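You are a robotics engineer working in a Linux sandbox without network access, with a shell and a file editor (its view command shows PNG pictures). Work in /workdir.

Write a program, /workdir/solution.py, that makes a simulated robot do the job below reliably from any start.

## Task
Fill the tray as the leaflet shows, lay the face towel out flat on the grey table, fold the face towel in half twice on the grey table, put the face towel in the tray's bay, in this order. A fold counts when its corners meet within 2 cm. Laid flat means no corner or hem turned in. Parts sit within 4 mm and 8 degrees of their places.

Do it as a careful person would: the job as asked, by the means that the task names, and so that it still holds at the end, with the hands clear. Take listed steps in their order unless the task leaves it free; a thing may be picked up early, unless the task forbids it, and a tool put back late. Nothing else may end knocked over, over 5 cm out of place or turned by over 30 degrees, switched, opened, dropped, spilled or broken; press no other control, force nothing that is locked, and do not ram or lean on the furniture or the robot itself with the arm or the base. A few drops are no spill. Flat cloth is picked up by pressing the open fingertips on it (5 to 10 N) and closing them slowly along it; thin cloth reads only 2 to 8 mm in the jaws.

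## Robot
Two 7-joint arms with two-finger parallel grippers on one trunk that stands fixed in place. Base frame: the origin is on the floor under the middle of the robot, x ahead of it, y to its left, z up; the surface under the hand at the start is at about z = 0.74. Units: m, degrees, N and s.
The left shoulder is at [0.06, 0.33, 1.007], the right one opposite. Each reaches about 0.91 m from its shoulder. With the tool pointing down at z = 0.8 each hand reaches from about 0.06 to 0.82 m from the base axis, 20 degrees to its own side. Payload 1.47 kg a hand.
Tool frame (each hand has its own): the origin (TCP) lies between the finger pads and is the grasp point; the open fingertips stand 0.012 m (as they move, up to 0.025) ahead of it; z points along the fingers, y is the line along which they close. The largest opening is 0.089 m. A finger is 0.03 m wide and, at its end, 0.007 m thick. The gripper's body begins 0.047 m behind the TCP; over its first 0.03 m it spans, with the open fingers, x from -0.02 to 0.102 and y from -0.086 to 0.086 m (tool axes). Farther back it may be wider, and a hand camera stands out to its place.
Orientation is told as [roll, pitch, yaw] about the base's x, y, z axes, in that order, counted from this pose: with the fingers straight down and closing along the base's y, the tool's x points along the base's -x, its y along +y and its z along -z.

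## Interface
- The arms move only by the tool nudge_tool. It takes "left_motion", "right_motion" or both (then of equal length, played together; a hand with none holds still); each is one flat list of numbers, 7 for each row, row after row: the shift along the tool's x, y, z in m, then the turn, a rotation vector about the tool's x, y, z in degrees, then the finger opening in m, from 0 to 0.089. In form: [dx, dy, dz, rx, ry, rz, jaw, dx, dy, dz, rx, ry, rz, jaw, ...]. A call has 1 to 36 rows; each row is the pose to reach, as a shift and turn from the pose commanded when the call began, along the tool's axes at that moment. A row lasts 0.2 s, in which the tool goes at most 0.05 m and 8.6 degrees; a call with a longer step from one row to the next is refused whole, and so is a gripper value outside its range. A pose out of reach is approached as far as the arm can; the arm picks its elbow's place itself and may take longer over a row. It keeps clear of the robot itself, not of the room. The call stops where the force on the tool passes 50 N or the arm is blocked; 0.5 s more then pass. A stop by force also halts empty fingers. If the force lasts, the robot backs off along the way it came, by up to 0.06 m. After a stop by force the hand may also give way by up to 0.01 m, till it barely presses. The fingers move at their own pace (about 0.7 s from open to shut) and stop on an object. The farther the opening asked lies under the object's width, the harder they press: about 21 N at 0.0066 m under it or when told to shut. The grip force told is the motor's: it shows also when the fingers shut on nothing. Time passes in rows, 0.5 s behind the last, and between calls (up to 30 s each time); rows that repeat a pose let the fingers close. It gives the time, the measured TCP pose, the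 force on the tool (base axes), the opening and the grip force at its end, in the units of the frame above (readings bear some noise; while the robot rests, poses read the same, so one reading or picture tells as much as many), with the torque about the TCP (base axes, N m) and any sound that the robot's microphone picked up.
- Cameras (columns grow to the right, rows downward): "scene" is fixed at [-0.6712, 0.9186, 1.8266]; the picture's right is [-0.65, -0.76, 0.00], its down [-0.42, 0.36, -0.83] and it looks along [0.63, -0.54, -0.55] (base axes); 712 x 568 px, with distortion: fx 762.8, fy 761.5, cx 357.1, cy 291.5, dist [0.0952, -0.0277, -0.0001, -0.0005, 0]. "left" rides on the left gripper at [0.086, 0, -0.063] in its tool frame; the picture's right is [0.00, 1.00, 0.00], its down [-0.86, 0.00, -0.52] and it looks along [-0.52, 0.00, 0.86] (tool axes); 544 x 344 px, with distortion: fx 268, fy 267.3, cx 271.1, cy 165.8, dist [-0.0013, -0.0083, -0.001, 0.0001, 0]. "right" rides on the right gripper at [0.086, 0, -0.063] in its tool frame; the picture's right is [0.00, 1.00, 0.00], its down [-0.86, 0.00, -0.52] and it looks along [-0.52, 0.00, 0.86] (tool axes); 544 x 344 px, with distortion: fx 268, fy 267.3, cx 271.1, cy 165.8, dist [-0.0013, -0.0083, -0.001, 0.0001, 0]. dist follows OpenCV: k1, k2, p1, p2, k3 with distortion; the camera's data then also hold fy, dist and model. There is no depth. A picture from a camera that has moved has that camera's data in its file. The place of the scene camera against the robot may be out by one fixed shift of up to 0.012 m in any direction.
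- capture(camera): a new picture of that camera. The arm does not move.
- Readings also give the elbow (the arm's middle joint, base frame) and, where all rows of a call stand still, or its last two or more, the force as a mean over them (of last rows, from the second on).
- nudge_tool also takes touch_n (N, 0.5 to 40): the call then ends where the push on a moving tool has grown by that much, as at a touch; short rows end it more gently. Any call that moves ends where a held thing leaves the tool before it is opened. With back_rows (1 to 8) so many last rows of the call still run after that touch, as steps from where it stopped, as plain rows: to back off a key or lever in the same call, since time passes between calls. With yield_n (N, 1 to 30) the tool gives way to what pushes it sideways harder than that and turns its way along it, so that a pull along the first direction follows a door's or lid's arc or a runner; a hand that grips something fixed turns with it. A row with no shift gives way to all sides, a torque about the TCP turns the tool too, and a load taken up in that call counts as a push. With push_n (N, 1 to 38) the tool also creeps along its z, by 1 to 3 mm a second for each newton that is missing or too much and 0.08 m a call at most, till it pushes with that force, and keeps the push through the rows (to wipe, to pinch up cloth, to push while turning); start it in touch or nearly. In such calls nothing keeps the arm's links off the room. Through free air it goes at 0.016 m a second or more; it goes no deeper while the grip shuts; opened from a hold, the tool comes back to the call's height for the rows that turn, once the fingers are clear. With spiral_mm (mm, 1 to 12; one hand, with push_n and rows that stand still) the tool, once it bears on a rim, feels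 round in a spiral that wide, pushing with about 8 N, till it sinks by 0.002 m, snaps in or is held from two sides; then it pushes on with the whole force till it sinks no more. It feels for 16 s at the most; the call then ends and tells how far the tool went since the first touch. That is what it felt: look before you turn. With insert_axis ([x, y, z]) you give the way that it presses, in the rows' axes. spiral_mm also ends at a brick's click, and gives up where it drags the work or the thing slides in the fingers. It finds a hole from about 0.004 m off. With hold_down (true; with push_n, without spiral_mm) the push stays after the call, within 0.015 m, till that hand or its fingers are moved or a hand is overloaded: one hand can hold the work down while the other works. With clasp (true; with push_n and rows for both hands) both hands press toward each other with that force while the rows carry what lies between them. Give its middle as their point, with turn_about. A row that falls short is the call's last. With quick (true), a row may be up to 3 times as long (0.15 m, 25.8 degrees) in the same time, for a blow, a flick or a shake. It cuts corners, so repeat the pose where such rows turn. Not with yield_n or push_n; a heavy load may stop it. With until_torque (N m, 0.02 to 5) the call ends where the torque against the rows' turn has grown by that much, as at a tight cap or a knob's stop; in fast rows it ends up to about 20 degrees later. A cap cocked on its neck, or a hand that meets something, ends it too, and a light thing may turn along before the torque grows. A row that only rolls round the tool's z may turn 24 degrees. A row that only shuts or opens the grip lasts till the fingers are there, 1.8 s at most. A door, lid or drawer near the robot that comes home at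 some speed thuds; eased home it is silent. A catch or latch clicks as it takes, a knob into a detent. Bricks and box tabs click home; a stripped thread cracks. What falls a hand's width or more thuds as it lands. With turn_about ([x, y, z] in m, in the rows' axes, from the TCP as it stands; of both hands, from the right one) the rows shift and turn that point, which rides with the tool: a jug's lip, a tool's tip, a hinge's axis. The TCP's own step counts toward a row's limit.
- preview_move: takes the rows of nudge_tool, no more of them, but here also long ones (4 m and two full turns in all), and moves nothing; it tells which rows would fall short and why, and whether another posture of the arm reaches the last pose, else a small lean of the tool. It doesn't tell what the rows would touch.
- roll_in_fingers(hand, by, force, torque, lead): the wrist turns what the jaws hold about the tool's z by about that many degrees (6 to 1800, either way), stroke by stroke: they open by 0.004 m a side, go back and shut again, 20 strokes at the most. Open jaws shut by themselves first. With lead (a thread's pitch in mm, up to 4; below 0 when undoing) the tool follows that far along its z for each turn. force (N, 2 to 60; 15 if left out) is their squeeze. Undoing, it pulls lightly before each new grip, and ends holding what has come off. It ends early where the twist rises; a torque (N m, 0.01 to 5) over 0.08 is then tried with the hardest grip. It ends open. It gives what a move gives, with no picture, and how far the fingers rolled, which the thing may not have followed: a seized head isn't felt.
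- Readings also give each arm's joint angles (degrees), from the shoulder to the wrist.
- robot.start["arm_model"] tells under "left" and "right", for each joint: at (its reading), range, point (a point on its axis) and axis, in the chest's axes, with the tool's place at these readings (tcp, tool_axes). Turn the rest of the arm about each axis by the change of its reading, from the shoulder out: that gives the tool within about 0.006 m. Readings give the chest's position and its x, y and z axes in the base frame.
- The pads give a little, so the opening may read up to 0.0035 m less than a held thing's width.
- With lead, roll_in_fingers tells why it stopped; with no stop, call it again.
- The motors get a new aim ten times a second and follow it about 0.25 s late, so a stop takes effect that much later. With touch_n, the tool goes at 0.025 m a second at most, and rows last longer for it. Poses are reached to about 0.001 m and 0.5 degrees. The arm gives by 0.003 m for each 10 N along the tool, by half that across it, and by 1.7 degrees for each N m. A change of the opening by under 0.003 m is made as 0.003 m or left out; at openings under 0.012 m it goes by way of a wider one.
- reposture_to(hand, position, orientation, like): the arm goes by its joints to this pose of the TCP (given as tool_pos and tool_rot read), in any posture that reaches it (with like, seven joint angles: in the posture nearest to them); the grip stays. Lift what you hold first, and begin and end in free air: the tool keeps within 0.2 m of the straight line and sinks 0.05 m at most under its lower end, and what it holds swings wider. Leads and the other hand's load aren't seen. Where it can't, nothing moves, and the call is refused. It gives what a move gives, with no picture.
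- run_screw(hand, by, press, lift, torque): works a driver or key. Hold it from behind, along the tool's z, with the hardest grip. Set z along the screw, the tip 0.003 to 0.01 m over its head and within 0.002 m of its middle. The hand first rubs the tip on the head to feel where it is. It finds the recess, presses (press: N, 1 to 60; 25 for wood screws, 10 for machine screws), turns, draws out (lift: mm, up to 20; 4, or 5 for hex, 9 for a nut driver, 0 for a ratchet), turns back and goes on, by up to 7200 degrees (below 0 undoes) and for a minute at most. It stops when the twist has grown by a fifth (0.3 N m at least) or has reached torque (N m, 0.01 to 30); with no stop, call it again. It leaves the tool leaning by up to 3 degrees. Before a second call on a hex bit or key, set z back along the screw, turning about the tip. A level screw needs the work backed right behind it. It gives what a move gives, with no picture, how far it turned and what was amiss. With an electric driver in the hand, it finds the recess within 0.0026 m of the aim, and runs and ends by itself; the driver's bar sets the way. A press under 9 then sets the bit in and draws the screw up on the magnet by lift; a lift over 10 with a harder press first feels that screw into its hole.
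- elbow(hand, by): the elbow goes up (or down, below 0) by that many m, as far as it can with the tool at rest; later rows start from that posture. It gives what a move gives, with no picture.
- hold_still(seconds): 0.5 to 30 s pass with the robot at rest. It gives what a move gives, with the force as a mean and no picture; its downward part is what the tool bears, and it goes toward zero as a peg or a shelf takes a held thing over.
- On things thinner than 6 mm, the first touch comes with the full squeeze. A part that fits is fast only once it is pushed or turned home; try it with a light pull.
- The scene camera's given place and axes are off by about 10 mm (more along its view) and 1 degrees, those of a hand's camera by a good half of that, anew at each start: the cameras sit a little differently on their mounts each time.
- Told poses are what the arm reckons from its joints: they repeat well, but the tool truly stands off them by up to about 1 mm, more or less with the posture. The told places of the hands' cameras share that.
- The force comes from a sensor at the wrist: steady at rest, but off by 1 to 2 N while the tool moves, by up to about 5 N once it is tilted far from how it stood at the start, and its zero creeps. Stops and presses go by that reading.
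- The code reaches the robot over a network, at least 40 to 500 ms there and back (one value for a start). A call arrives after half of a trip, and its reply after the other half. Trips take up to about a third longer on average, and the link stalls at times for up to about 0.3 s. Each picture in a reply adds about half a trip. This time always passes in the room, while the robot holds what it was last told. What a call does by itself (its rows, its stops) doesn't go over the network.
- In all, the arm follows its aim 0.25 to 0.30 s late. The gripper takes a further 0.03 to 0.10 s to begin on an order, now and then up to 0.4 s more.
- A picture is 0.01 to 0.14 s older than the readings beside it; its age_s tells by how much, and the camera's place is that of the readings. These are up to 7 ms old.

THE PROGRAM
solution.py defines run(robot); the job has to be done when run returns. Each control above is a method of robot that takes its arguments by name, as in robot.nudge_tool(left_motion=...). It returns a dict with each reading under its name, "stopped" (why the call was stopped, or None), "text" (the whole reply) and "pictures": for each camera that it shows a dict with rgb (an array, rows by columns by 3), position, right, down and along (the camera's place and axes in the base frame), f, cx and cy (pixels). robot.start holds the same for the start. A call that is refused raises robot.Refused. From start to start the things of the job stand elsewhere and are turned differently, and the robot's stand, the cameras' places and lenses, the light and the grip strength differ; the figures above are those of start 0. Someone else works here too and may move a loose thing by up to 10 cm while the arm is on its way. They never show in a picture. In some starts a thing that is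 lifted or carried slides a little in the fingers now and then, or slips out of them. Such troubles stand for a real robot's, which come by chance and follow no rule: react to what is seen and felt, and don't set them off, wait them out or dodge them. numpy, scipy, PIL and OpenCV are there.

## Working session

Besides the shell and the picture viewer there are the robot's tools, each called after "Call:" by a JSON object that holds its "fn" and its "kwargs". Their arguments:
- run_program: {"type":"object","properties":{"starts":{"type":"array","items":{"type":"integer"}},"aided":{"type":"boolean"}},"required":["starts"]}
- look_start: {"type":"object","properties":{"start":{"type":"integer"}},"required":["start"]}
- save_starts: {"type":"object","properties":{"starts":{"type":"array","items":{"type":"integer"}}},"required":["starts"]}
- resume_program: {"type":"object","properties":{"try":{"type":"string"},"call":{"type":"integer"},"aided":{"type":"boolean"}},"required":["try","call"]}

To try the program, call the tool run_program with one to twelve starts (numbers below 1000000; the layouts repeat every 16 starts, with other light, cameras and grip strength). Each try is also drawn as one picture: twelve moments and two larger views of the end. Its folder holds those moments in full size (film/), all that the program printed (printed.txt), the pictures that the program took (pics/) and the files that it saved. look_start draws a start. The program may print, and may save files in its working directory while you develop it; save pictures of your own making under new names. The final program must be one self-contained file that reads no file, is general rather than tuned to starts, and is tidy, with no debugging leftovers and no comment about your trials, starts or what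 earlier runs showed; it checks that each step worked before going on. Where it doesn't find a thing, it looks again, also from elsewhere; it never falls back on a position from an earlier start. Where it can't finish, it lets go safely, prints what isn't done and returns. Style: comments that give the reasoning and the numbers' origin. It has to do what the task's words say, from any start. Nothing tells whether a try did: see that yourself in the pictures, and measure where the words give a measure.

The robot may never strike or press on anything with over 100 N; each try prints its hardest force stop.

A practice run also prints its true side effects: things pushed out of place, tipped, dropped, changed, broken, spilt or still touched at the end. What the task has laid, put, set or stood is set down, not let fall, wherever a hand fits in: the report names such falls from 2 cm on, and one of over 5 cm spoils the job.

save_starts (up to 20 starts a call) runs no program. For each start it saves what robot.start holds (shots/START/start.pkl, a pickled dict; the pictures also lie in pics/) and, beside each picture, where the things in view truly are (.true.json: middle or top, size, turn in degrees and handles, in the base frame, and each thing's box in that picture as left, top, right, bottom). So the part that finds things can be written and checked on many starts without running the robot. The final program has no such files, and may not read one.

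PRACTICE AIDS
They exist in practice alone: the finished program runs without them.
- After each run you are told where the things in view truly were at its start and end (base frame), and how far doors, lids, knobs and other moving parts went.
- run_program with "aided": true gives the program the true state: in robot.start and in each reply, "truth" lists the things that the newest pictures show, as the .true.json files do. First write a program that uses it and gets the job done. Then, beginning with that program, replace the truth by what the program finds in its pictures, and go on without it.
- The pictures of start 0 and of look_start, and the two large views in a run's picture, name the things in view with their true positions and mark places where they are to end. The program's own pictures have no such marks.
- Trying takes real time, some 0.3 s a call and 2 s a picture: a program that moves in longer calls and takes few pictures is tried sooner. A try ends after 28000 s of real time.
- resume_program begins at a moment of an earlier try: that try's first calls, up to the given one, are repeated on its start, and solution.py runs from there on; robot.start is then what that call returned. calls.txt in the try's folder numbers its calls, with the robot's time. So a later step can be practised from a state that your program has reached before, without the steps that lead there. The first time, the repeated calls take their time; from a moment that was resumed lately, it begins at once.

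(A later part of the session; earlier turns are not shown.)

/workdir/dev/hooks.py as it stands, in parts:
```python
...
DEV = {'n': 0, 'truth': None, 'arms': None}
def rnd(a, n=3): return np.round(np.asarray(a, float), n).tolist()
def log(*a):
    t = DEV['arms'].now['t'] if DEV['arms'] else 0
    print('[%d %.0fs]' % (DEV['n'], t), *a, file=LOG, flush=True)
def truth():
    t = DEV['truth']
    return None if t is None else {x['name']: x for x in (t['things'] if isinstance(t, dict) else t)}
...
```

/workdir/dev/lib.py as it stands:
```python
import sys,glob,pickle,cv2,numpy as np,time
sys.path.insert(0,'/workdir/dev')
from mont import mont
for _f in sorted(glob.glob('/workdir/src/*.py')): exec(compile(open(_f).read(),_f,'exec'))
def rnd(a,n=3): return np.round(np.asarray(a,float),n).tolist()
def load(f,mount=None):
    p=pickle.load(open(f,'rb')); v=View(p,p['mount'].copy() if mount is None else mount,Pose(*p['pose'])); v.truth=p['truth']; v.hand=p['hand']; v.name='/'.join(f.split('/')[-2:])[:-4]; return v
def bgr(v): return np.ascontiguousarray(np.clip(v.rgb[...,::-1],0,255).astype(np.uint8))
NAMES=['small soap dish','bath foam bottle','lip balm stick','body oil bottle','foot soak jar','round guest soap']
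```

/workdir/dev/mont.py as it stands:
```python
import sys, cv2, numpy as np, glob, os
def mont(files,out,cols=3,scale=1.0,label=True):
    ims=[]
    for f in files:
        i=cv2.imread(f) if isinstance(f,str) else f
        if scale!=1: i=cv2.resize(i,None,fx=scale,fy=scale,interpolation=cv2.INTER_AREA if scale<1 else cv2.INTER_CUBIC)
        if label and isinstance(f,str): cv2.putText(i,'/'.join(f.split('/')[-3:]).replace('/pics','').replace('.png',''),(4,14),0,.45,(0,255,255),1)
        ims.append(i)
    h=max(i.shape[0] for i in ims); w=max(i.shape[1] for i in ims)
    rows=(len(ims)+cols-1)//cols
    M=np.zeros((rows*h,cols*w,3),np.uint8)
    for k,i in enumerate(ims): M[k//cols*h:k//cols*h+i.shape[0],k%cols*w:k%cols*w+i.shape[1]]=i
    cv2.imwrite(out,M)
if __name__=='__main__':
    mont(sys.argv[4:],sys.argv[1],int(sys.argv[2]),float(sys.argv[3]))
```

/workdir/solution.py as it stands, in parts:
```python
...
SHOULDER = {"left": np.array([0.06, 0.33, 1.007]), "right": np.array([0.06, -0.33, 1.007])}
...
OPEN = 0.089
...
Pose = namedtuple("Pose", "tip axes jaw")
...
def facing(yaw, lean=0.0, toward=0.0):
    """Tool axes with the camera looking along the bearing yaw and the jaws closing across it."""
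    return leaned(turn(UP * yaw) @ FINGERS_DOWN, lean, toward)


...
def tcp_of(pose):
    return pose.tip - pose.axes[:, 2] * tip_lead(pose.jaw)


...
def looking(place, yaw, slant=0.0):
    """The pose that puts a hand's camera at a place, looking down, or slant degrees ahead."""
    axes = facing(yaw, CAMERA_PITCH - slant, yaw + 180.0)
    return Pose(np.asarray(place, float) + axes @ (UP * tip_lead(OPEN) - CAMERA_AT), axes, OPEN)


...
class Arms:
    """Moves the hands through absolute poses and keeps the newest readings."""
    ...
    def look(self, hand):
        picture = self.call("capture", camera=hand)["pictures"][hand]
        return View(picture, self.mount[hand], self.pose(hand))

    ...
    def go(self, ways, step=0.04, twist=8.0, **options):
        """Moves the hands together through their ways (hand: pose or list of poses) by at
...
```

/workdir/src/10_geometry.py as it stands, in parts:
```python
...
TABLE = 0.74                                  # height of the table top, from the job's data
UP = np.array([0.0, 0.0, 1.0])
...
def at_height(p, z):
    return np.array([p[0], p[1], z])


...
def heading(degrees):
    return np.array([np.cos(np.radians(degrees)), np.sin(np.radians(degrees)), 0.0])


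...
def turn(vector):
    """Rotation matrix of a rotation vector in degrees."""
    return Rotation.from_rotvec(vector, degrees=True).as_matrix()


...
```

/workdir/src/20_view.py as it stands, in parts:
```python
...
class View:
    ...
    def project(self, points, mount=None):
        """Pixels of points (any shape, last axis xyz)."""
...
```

View /workdir/tmp/m.png

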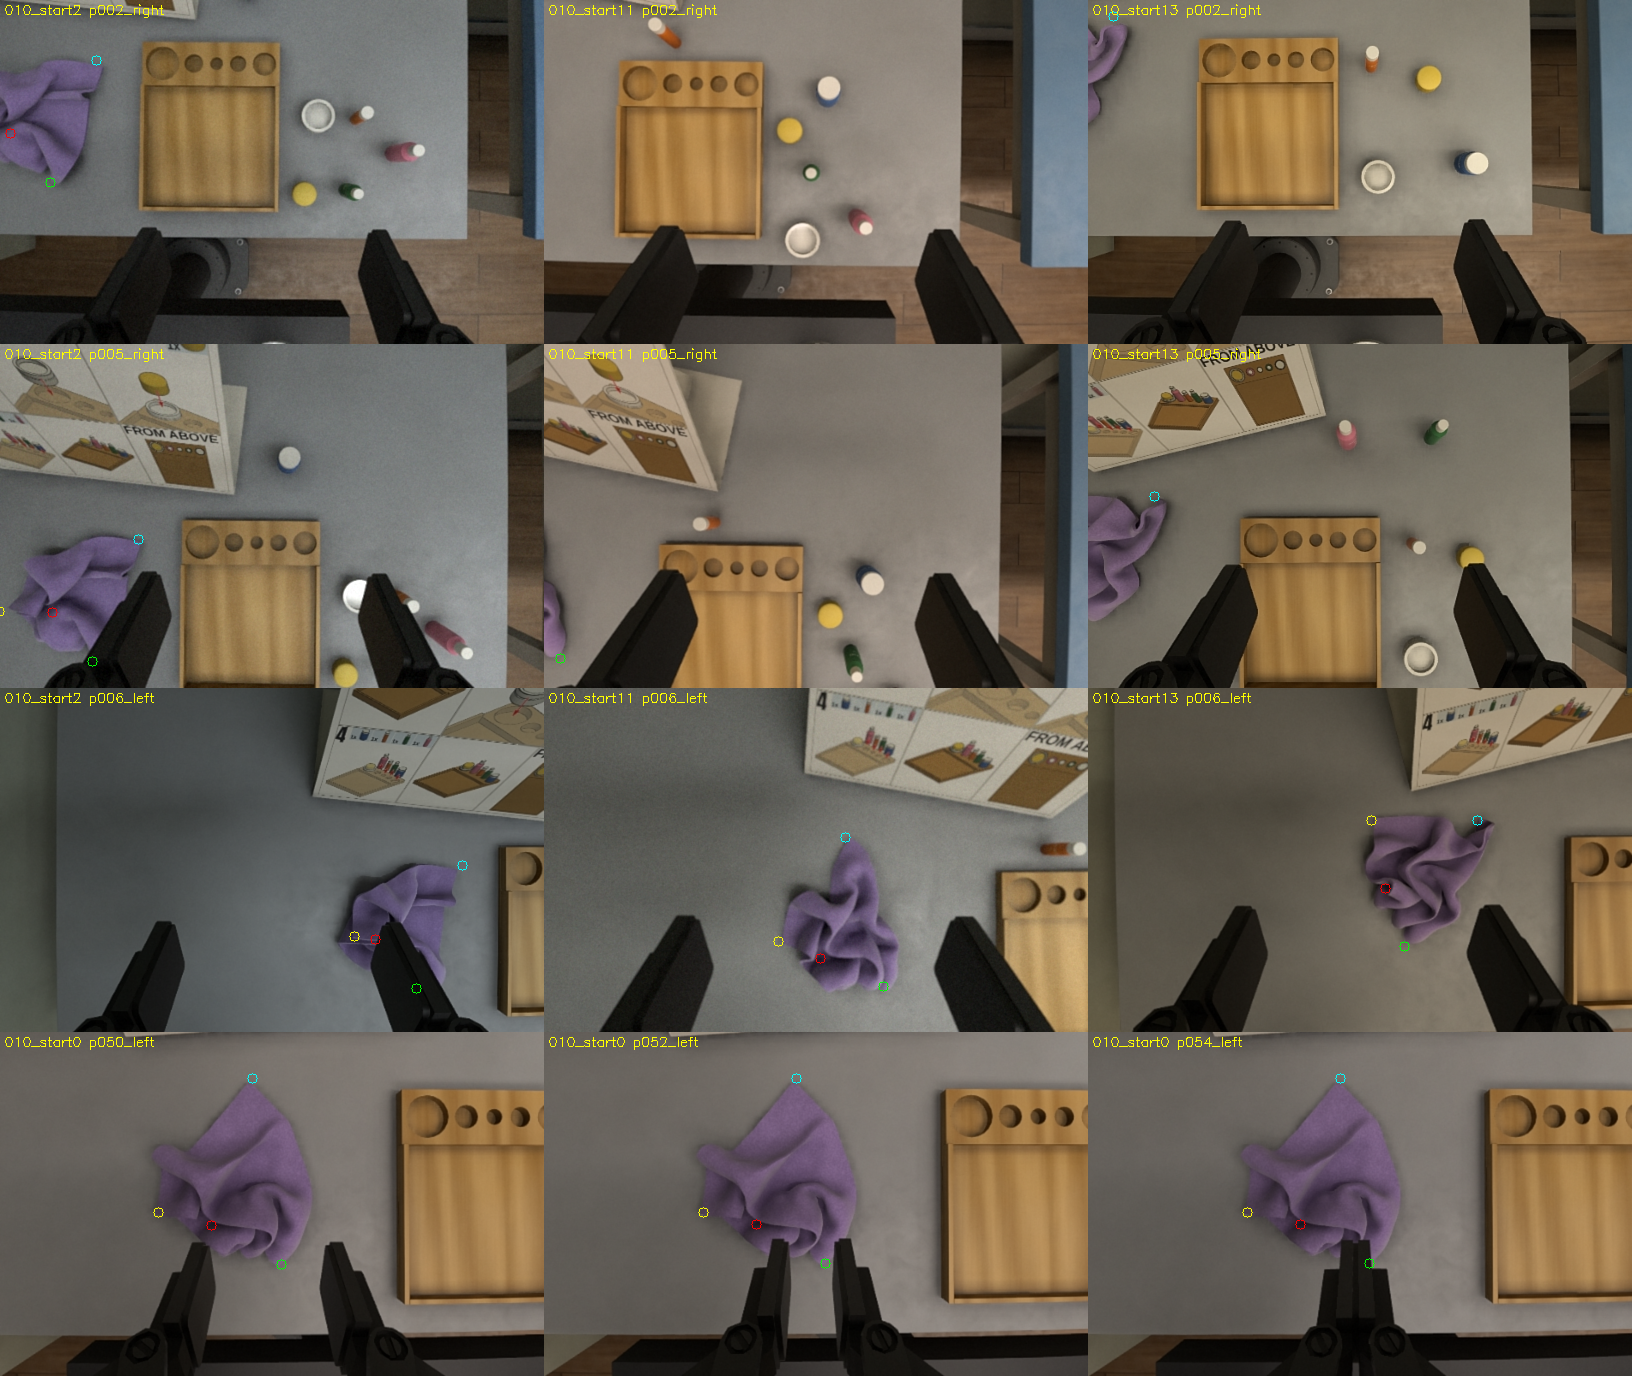

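```bash
cd /workdir; cat > dev/ov.py <<'EOF'
from lib import *
M=pickle.load(open('tmp/mounts010.pkl','rb'))
def show(v,k=1): return cv2.resize(np.clip(v.rgb[...,::-1]*120,0,255).astype(np.uint8),None,fx=k,fy=k,interpolation=cv2.INTER_CUBIC)
def line(im,v,P,k=1,col=(0,0,255)):
    P=np.array(P); Q=np.concatenate([np.linspace(a,b,12) for a,b in zip(P[:-1],P[1:])]); cv2.polylines(im,[np.round(((v.project(Q)+.5)*k-.5)*16).astype(np.int32)],False,col,1,cv2.LINE_AA,4)
if __name__=='__main__':
  ims=[]
  for s,n in ((0,'p005_right'),(0,'p006_left'),(11,'p005_right'),(12,'p006_left'),(12,'p005_right'),(6,'p005_right')):
    v=load(f'runs/010_start{s}/{n}.pkl',M[s,n[5:]]); im=show(v)
    L=[w['leaflet'] for w in [pickle.load(open(f,'rb'))['truth'] for f in glob.glob(f'runs/010_start{s}/p*.pkl')] if 'leaflet' in w]
    if L:
        L=L[0]; R=turn(UP*(L['yaw']+90)); c=at_height(L['centre'],TABLE)
        f=lambda *p:c+R@np.array(p)
        line(im,v,[f(-.0965,-.21,0),f(-.0965,.21,0),f(0,.21,.265),f(0,-.21,.265),f(-.0965,-.21,0),f(.0965,-.21,0),f(0,-.21,.265)])
    ims.append(im)
  crops=[]
  prof={1:(.015,.085,.009,.068),2:(.010,.062,.010,.045),3:(.013,.072,.008,.058),4:(.019,.052,.018,.042),0:(.028,.022,.022,.022),5:(.0205,.023,.0205,.023)}
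  for i,s,n in ((1,11,'p027'),(2,11,'p013'),(3,11,'p009'),(4,11,'p021'),(0,12,'p009'),(5,6,'p009')):
    v=load(f'runs/010_start{s}/{n}_right.pkl',M[s,'right']); k=6; im=show(v,k); c=at_height(v.truth[NAMES[i]]['centre'],TABLE); r,h,rc,hs=prof[i]
    ring=np.array([heading(a) for a in range(0,361,15)])
    for rr,z in ((r,0),(r,hs),(rc,h)): line(im,v,c+ring*rr+UP*z,k,(0,255,255))
    u=((v.project(c+UP*h/2)+.5)*k).astype(int); crops.append(cv2.copyMakeBorder(im,300,300,300,300,0)[u[1]+300-172:u[1]+300+172,u[0]+300-272:u[0]+300+272])
  mont(ims+crops,'tmp/m.png',3)
EOF
python3 dev/ov.py
```

```text
(no output)
```

View /workdir/tmp/m.png

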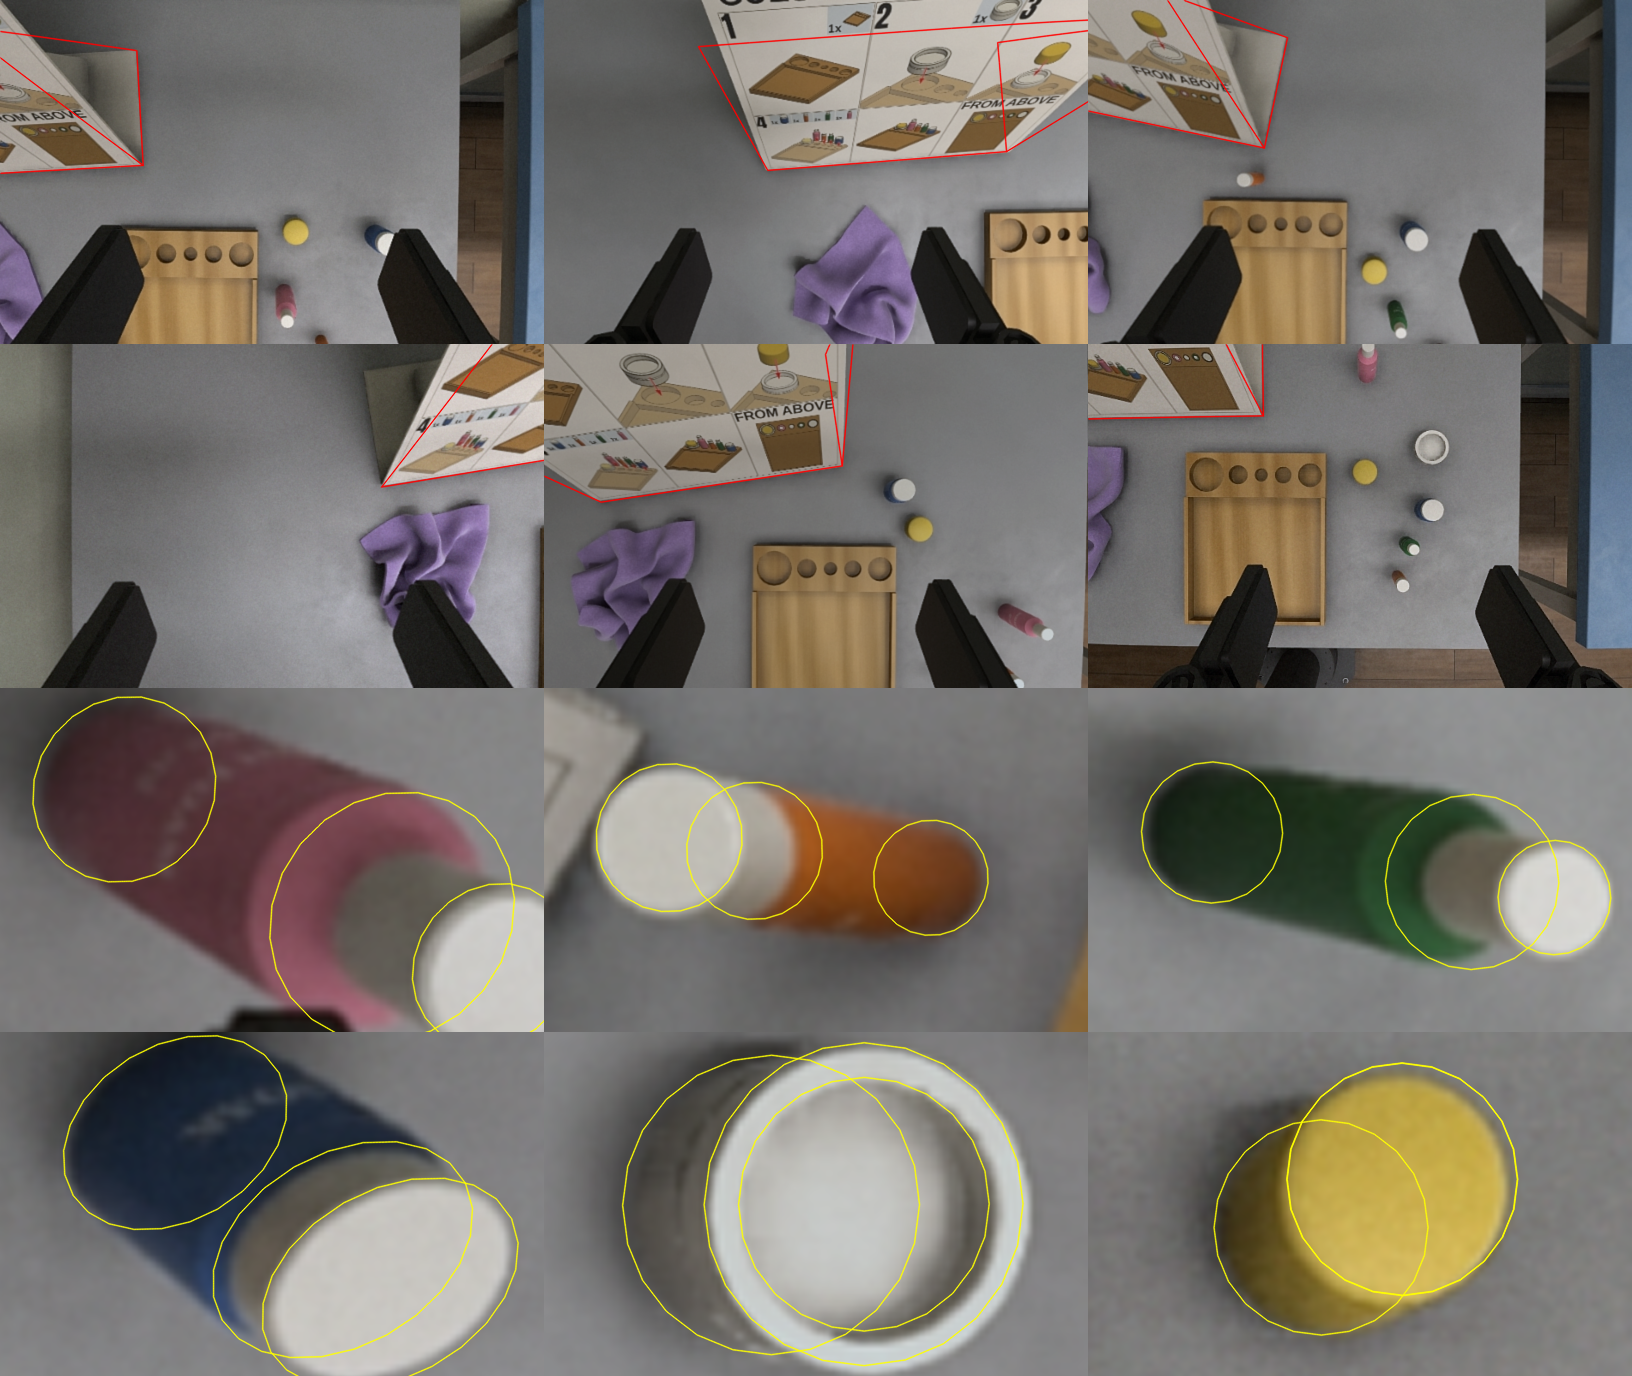

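```bash
cd /workdir; python3 -c "
import pickle,numpy as np
s=pickle.load(open('shots/0/start.pkl','rb'))
m=s['arm_model']
for h in ('right',):
    print(m[h].keys() if isinstance(m[h],dict) else '')
    for k,v in m[h].items():
        if isinstance(v,list) and isinstance(v[0],dict):
            for j in v: print(j)
        else: print(k,v)
print([ (j['range']) for j in m['left']['joints']])
"; grep -h -A3 "TEXT" runs/010_start*/log.txt | cut -c1-260 | grep TEXT | head -20; grep -h "bottle\|dish\|soap\|jar\|stick" runs/010_start{0,11}/log.txt
```

```text
dict_keys(['at', 'range', 'point', 'axis', 'slides', 'tcp', 'tool_axes'])
at [66.93, -23.84, -53.06, 118.46, -19.34, 77.15, -159.22]
range [[-175.0, 175.0], [-116.0, 118.0], [-175.0, 175.0], [-3.0, 181.0], [-175.0, 175.0], [-95.0, 178.0], [-175.0, 175.0]]
point [[0.06, -0.33, 0.0], [0.06, -0.33, 0.0], [0.0136, -0.4389, 0.268], [0.0635, -0.4288, 0.2808], [0.4, -0.3284, 0.2759], [0.4, -0.3284, 0.2759], [0.471, -0.3014, 0.1788]]
axis [[0.0, 0.0, 1.0], [-0.9201, 0.3918, 0.0], [-0.1583, -0.3718, 0.9147], [-0.2665, 0.9081, 0.323], [0.9113, 0.3465, -0.2225], [-0.3554, 0.9347, 0.0001], [-0.0001, 0.0, -1.0]]
slides [False, False, False, False, False, False, False]
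tcp [0.471, -0.3013, 0.029]
tool_axes [[-1.0, -0.0006, 0.0001], [-0.0006, 1.0, 0.0], [-0.0001, 0.0, -1.0]]
[24 54s] TEXT right hand out of reach, approached as far as the arm can: row 14 (row 14: joint 2, 4 at its end (1 is at the shoulder); short by 0.006 m and 2.0 degrees) [58.5, -116.4, -46.7, 181.3, -65.5, 104.1, 32.2]
[28 60s] TEXT right hand out of reach, approached as far as the arm can: row 3 (row 3: joint 4 at its end (1 is at the shoulder); short by 0.032 m and 3.0 degrees) [48.4, -104.8, -67.4, 180.9, -90.2, 83.3, 46.9]
[30 62s] TEXT right hand out of reach, approached as far as the arm can: row 1 (row 1: joint 4 at its end (1 is at the shoulder); short by 0.035 m and 4.0 degrees) [48.9, -107.5, -67.6, 181.0, -89.7, 85.7, 46.0]
[24 54s] TEXT right hand out of reach, approached as far as the arm can: row 14 (row 14: joint 2, 4 at its end (1 is at the shoulder); short by 0.014 m and 6.0 degrees) [60.3, -115.3, -56.0, 181.3, -74.1, 97.5, 29.8]
[26 56s] TEXT right hand out of reach, approached as far as the arm can: row 1 (row 1: joint 2, 4 at its end (1 is at the shoulder); short by 0.009 m and 3.0 degrees) [59.0, -115.8, -56.0, 181.2, -74.3, 98.2, 31.6]
[30 54s] TEXT right hand out of reach, approached as far as the arm can: row 4 (row 4: the arm would meet the robot's body; short by 0.009 m and 0.0 degrees) [119.2, 62.8, -122.4, 174.1, 81.8, 42.8, -51.0]
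[34 62s] TEXT right hand out of reach, approached as far as the arm can: row 10 (row 10: the arm would meet the robot's body; short by 0.012 m and 0.0 degrees) [11.6, -57.9, -40.3, 180.7, -61.7, 29.3, 35.9]
[25 54s] small soap dish [58.5, -116.4, -46.7, 181.3, -65.5, 104.1, 32.2]
[27 57s] bath foam bottle [68.6, -89.0, -70.7, 169.4, -95.3, 73.4, 53.5]
[29 60s] lip balm stick [48.4, -104.8, -67.4, 180.9, -90.2, 83.3, 46.9]
[31 62s] body oil bottle [48.9, -107.5, -67.6, 181.0, -89.7, 85.7, 46.0]
[33 65s] foot soak jar [71.2, -87.6, -77.5, 150.7, -104.3, 76.2, 57.2]
[35 67s] round guest soap [87.3, -86.3, -77.7, 150.2, -103.2, 74.6, 57.0]
[25 54s] small soap dish [60.3, -115.3, -56.0, 181.3, -74.1, 97.5, 29.8]
[27 56s] bath foam bottle [59.0, -115.8, -56.0, 181.2, -74.3, 98.2, 31.6]
[29 60s] lip balm stick [128.7, -82.8, -83.9, 123.1, -104.9, 71.1, 52.4]
[31 64s] body oil bottle [55.5, -96.3, -69.5, 175.4, -93.6, 77.1, 49.9]
[33 66s] foot soak jar [81.7, -87.3, -77.4, 150.7, -103.6, 76.2, 56.9]
[35 68s] round guest soap [77.8, -89.0, -74.2, 161.9, -100.5, 75.4, 56.0]Traceback (most recent call last):
  File "<string>", line 11, in <module>
    print([ (j['range']) for j in m['left']['joints']])
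                                  ~~~~~~~~~^^^^^^^^^^
KeyError: 'joints'
```

```bash
cd /workdir; cat > dev/e10.py <<'EOF'
def wd(hand,pose):
    along = pose.axes[:, 2]; v = tcp_of(pose) - 0.247 * along - SHOULDER[hand]; axial = v @ along
    return np.hypot(axial, np.linalg.norm(v - axial * along) - 0.076)
def run(robot):
    a=Arms(robot)
    def prev(h,poses):
        here=a.pose(h); flat=[]
        for pose in poses:
            flat += list(here.axes.T @ (tcp_of(pose) - tcp_of(here)))+list(Rotation.from_matrix(here.axes.T @ pose.axes).as_rotvec(degrees=True))+[pose.jaw]
        return robot.preview_move(**{h+'_motion':[float(v) for v in flat]})
    a.go({'right':Pose(np.array([.45,-.33,.95]),facing(180),OPEN),'left':Pose(np.array([.45,.33,1.0]),facing(180),OPEN)})
    first=True
    for x,y in ((.23,-.275),(.27,-.37),(.30,-.30),(.33,-.25),(.25,-.2),(.25,-.45)):
        for yaw,tilt in ((180,0),(180,15),(180,30),(100,0),(260,0),(130,25),(230,25)):
            ax=facing(yaw,tilt,yaw); p=Pose(np.array([x,y,.76]),ax,.05); up=p._replace(tip=p.tip+UP*.12)
            r=prev('right',[up,p])
            if first: log(r.keys(),r['text']); first=False
            log(x,y,yaw,tilt,'wd',rnd([wd('right',up),wd('right',p)]),r['text'][:170].replace('\n',' '))
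    # pictures of the right gripper from the left camera
    for yaw in (180,270):
        R=Pose(np.array([.5,-.12,.90]),facing(yaw),OPEN)
        a.go({'right':R,'left':looking([.5,.2,1.0],270,80)})
        for j in (.089,.04):
            a.go({'right':[R._replace(jaw=j)]*4}); v=a.look('left'); pickle.dump(tuple(a.pose('right')),open('r%03d.pk'%DEV['n'],'wb'))
EOF
cat src/*.py dev/hooks.py dev/e10.py > solution.py
```

```text
(no output)
```

Call:
{"fn": "run_program", "kwargs": {"starts": [6], "aided": true}}

```text
start 6: the program ran to its end; ended at 36 s after 53 calls; force stops 0; side effects: none; picture: runs/011_start6/film.png
truly, at the start (base frame, m): small soap dish middle [0.75, -0.361, 0.751], turned -162.0 degrees; bath foam bottle middle [0.88, -0.253, 0.782], turned 1.0 degrees; lip balm stick middle [0.53, -0.309, 0.771], turned -5.0 degrees; body oil bottle middle [0.587, -0.323, 0.776], turned -175.0 degrees; foot soak jar middle [0.646, -0.356, 0.766], turned 121.0 degrees; round guest soap middle [0.709, -0.251, 0.751], turned 60.0 degrees; face towel middle [0.633, 0.264, 0.757], its own corners [[0.599, 0.331, 0.743], [0.51, 0.251, 0.743], [0.748, 0.189, 0.743], [0.751, 0.354, 0.745]], 41% lying open; grey table top [0.77, 0.159, 0.74], turned 90.0 degrees; tray's bay top [0.561, -0.066, 0.746], turned 90.0 degrees; guest tray middle [0.595, -0.066, 0.751], turned -90.0 degrees
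truly, at the end (base frame, m): small soap dish middle [0.75, -0.361, 0.751], turned -162.0 degrees; bath foam bottle middle [0.88, -0.253, 0.782], turned 1.0 degrees; lip balm stick middle [0.53, -0.309, 0.771], turned -5.0 degrees; body oil bottle middle [0.587, -0.323, 0.776], turned -175.0 degrees; foot soak jar middle [0.646, -0.356, 0.766], turned 121.0 degrees; round guest soap middle [0.709, -0.251, 0.751], turned 60.0 degrees; face towel middle [0.633, 0.264, 0.757], its own corners [[0.599, 0.331, 0.743], [0.51, 0.251, 0.743], [0.748, 0.189, 0.743], [0.751, 0.354, 0.745]], 41% lying open; tray's bay top [0.561, -0.066, 0.746], turned 90.0 degrees; guest tray middle [0.595, -0.066, 0.751], turned -90.0 degrees; leaflet middle [0.9, 0.139, 0.873], turned -89.0 degrees
```

```bash
cd /workdir; cut -c1-330 runs/011_start6/log.txt | head -3;  cut -c1-200 runs/011_start6/log.txt | tail -n +4 | sed 's/\[1 [0-9]*s\]//' | awk '{print}' | cut -c1-170; cat > dev/t.py <<'EOF'
from ov import *
M=pickle.load(open('tmp/mounts010.pkl','rb'))
ims=[]
for f in sorted(glob.glob('runs/011_start6/p0*.pkl')):
    v=load(f,M[6,'left']); p=Pose(*pickle.load(open(f.replace('/p0','/r0').replace('_left.pkl','.pk'),'rb'))); im=show(v,2)
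    for d in np.arange(0,.26,.02):
        for k in np.arange(-.12,.121,.02):
            ax=0 if abs(p.axes[0,0])>.7 else 1
            u=(v.project(p.tip-p.axes[:,2]*d+p.axes[:,ax]*k)+.5)*2-.5; cv2.circle(im,tuple(int(round(a)) for a in u),2,(0,255,0) if abs(k)<1e-6 or abs(d-.1)<1e-6 else (0,0,255),-1)
    ims.append(im[:,200:900])
mont(ims,'tmp/m.png',2)
EOF
python3 dev/t.py
```

```text
[1 5s] dict_keys(['stopped', 'text', 'right hand would fall short', 'truth', 'pictures']) right hand would fall short: row 2 (row 2: the arm would meet the robot's body; short by 0.007 m and 0.0 degrees; another posture of the arm reaches the last pose)
[1 5s] 0.23 -0.275 180 0 wd [0.176, 0.105] right hand would fall short: row 2 (row 2: the arm would meet the robot's body; short by 0.007 m and 0.0 degrees; another posture of the arm reaches the last pose)
[1 5s] 0.23 -0.275 180 15 wd [0.23, 0.175] every row is in reach
 0.23 -0.275 180 30 wd [0.283, 0.245] every row is in reach
 0.23 -0.275 100 0 wd [0.176, 0.105] right hand would fall short: row 2 (row 2: the arm would meet the robot's body; short by 0.007 m and 0.0 degrees; another posture of 
 0.23 -0.275 260 0 wd [0.176, 0.105] every row is in reach
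 0.23 -0.275 130 25 wd [0.222, 0.174] every row is in reach
 0.23 -0.275 230 25 wd [0.258, 0.214] every row is in reach
 0.27 -0.37 180 0 wd [0.198, 0.14] every row is in reach
 0.27 -0.37 180 15 wd [0.259, 0.212] every row is in reach
 0.27 -0.37 180 30 wd [0.316, 0.282] every row is in reach
 0.27 -0.37 100 0 wd [0.198, 0.14] every row is in reach
 0.27 -0.37 260 0 wd [0.198, 0.14] every row is in reach
 0.27 -0.37 130 25 wd [0.281, 0.242] every row is in reach
 0.27 -0.37 230 25 wd [0.256, 0.216] every row is in reach
 0.3 -0.3 180 0 wd [0.219, 0.167] every row is in reach
 0.3 -0.3 180 15 wd [0.283, 0.24] every row is in reach
 0.3 -0.3 180 30 wd [0.342, 0.311] every row is in reach
 0.3 -0.3 100 0 wd [0.219, 0.167] every row is in reach
 0.3 -0.3 260 0 wd [0.219, 0.167] every row is in reach
 0.3 -0.3 130 25 wd [0.284, 0.248] every row is in reach
 0.3 -0.3 230 25 wd [0.3, 0.265] every row is in reach
 0.33 -0.25 180 0 wd [0.25, 0.207] every row is in reach
 0.33 -0.25 180 15 wd [0.315, 0.277] every row is in reach
 0.33 -0.25 180 30 wd [0.375, 0.347] every row is in reach
 0.33 -0.25 100 0 wd [0.25, 0.207] every row is in reach
 0.33 -0.25 260 0 wd [0.25, 0.207] every row is in reach
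 0.33 -0.25 130 25 wd [0.303, 0.271] every row is in reach
 0.33 -0.25 230 25 wd [0.344, 0.313] every row is in reach
 0.25 -0.2 180 0 wd [0.21, 0.156] every row is in reach
 0.25 -0.2 180 15 wd [0.264, 0.219] every row is in reach
 0.25 -0.2 180 30 wd [0.316, 0.283] every row is in reach
 0.25 -0.2 100 0 wd [0.21, 0.156] every row is in reach
 0.25 -0.2 260 0 wd [0.21, 0.156] every row is in reach
 0.25 -0.2 130 25 wd [0.232, 0.193] every row is in reach
 0.25 -0.2 230 25 wd [0.31, 0.274] every row is in reach
 0.25 -0.45 180 0 wd [0.206, 0.15] every row is in reach
 0.25 -0.45 180 15 wd [0.26, 0.215] every row is in reach
 0.25 -0.45 180 30 wd [0.313, 0.28] every row is in reach
 0.25 -0.45 100 0 wd [0.206, 0.15] every row is in reach
 0.25 -0.45 260 0 wd [0.206, 0.15] every row is in reach
 0.25 -0.45 130 25 wd [0.304, 0.267] every row is in reach
 0.25 -0.45 230 25 wd [0.232, 0.192] every row is in reach
```

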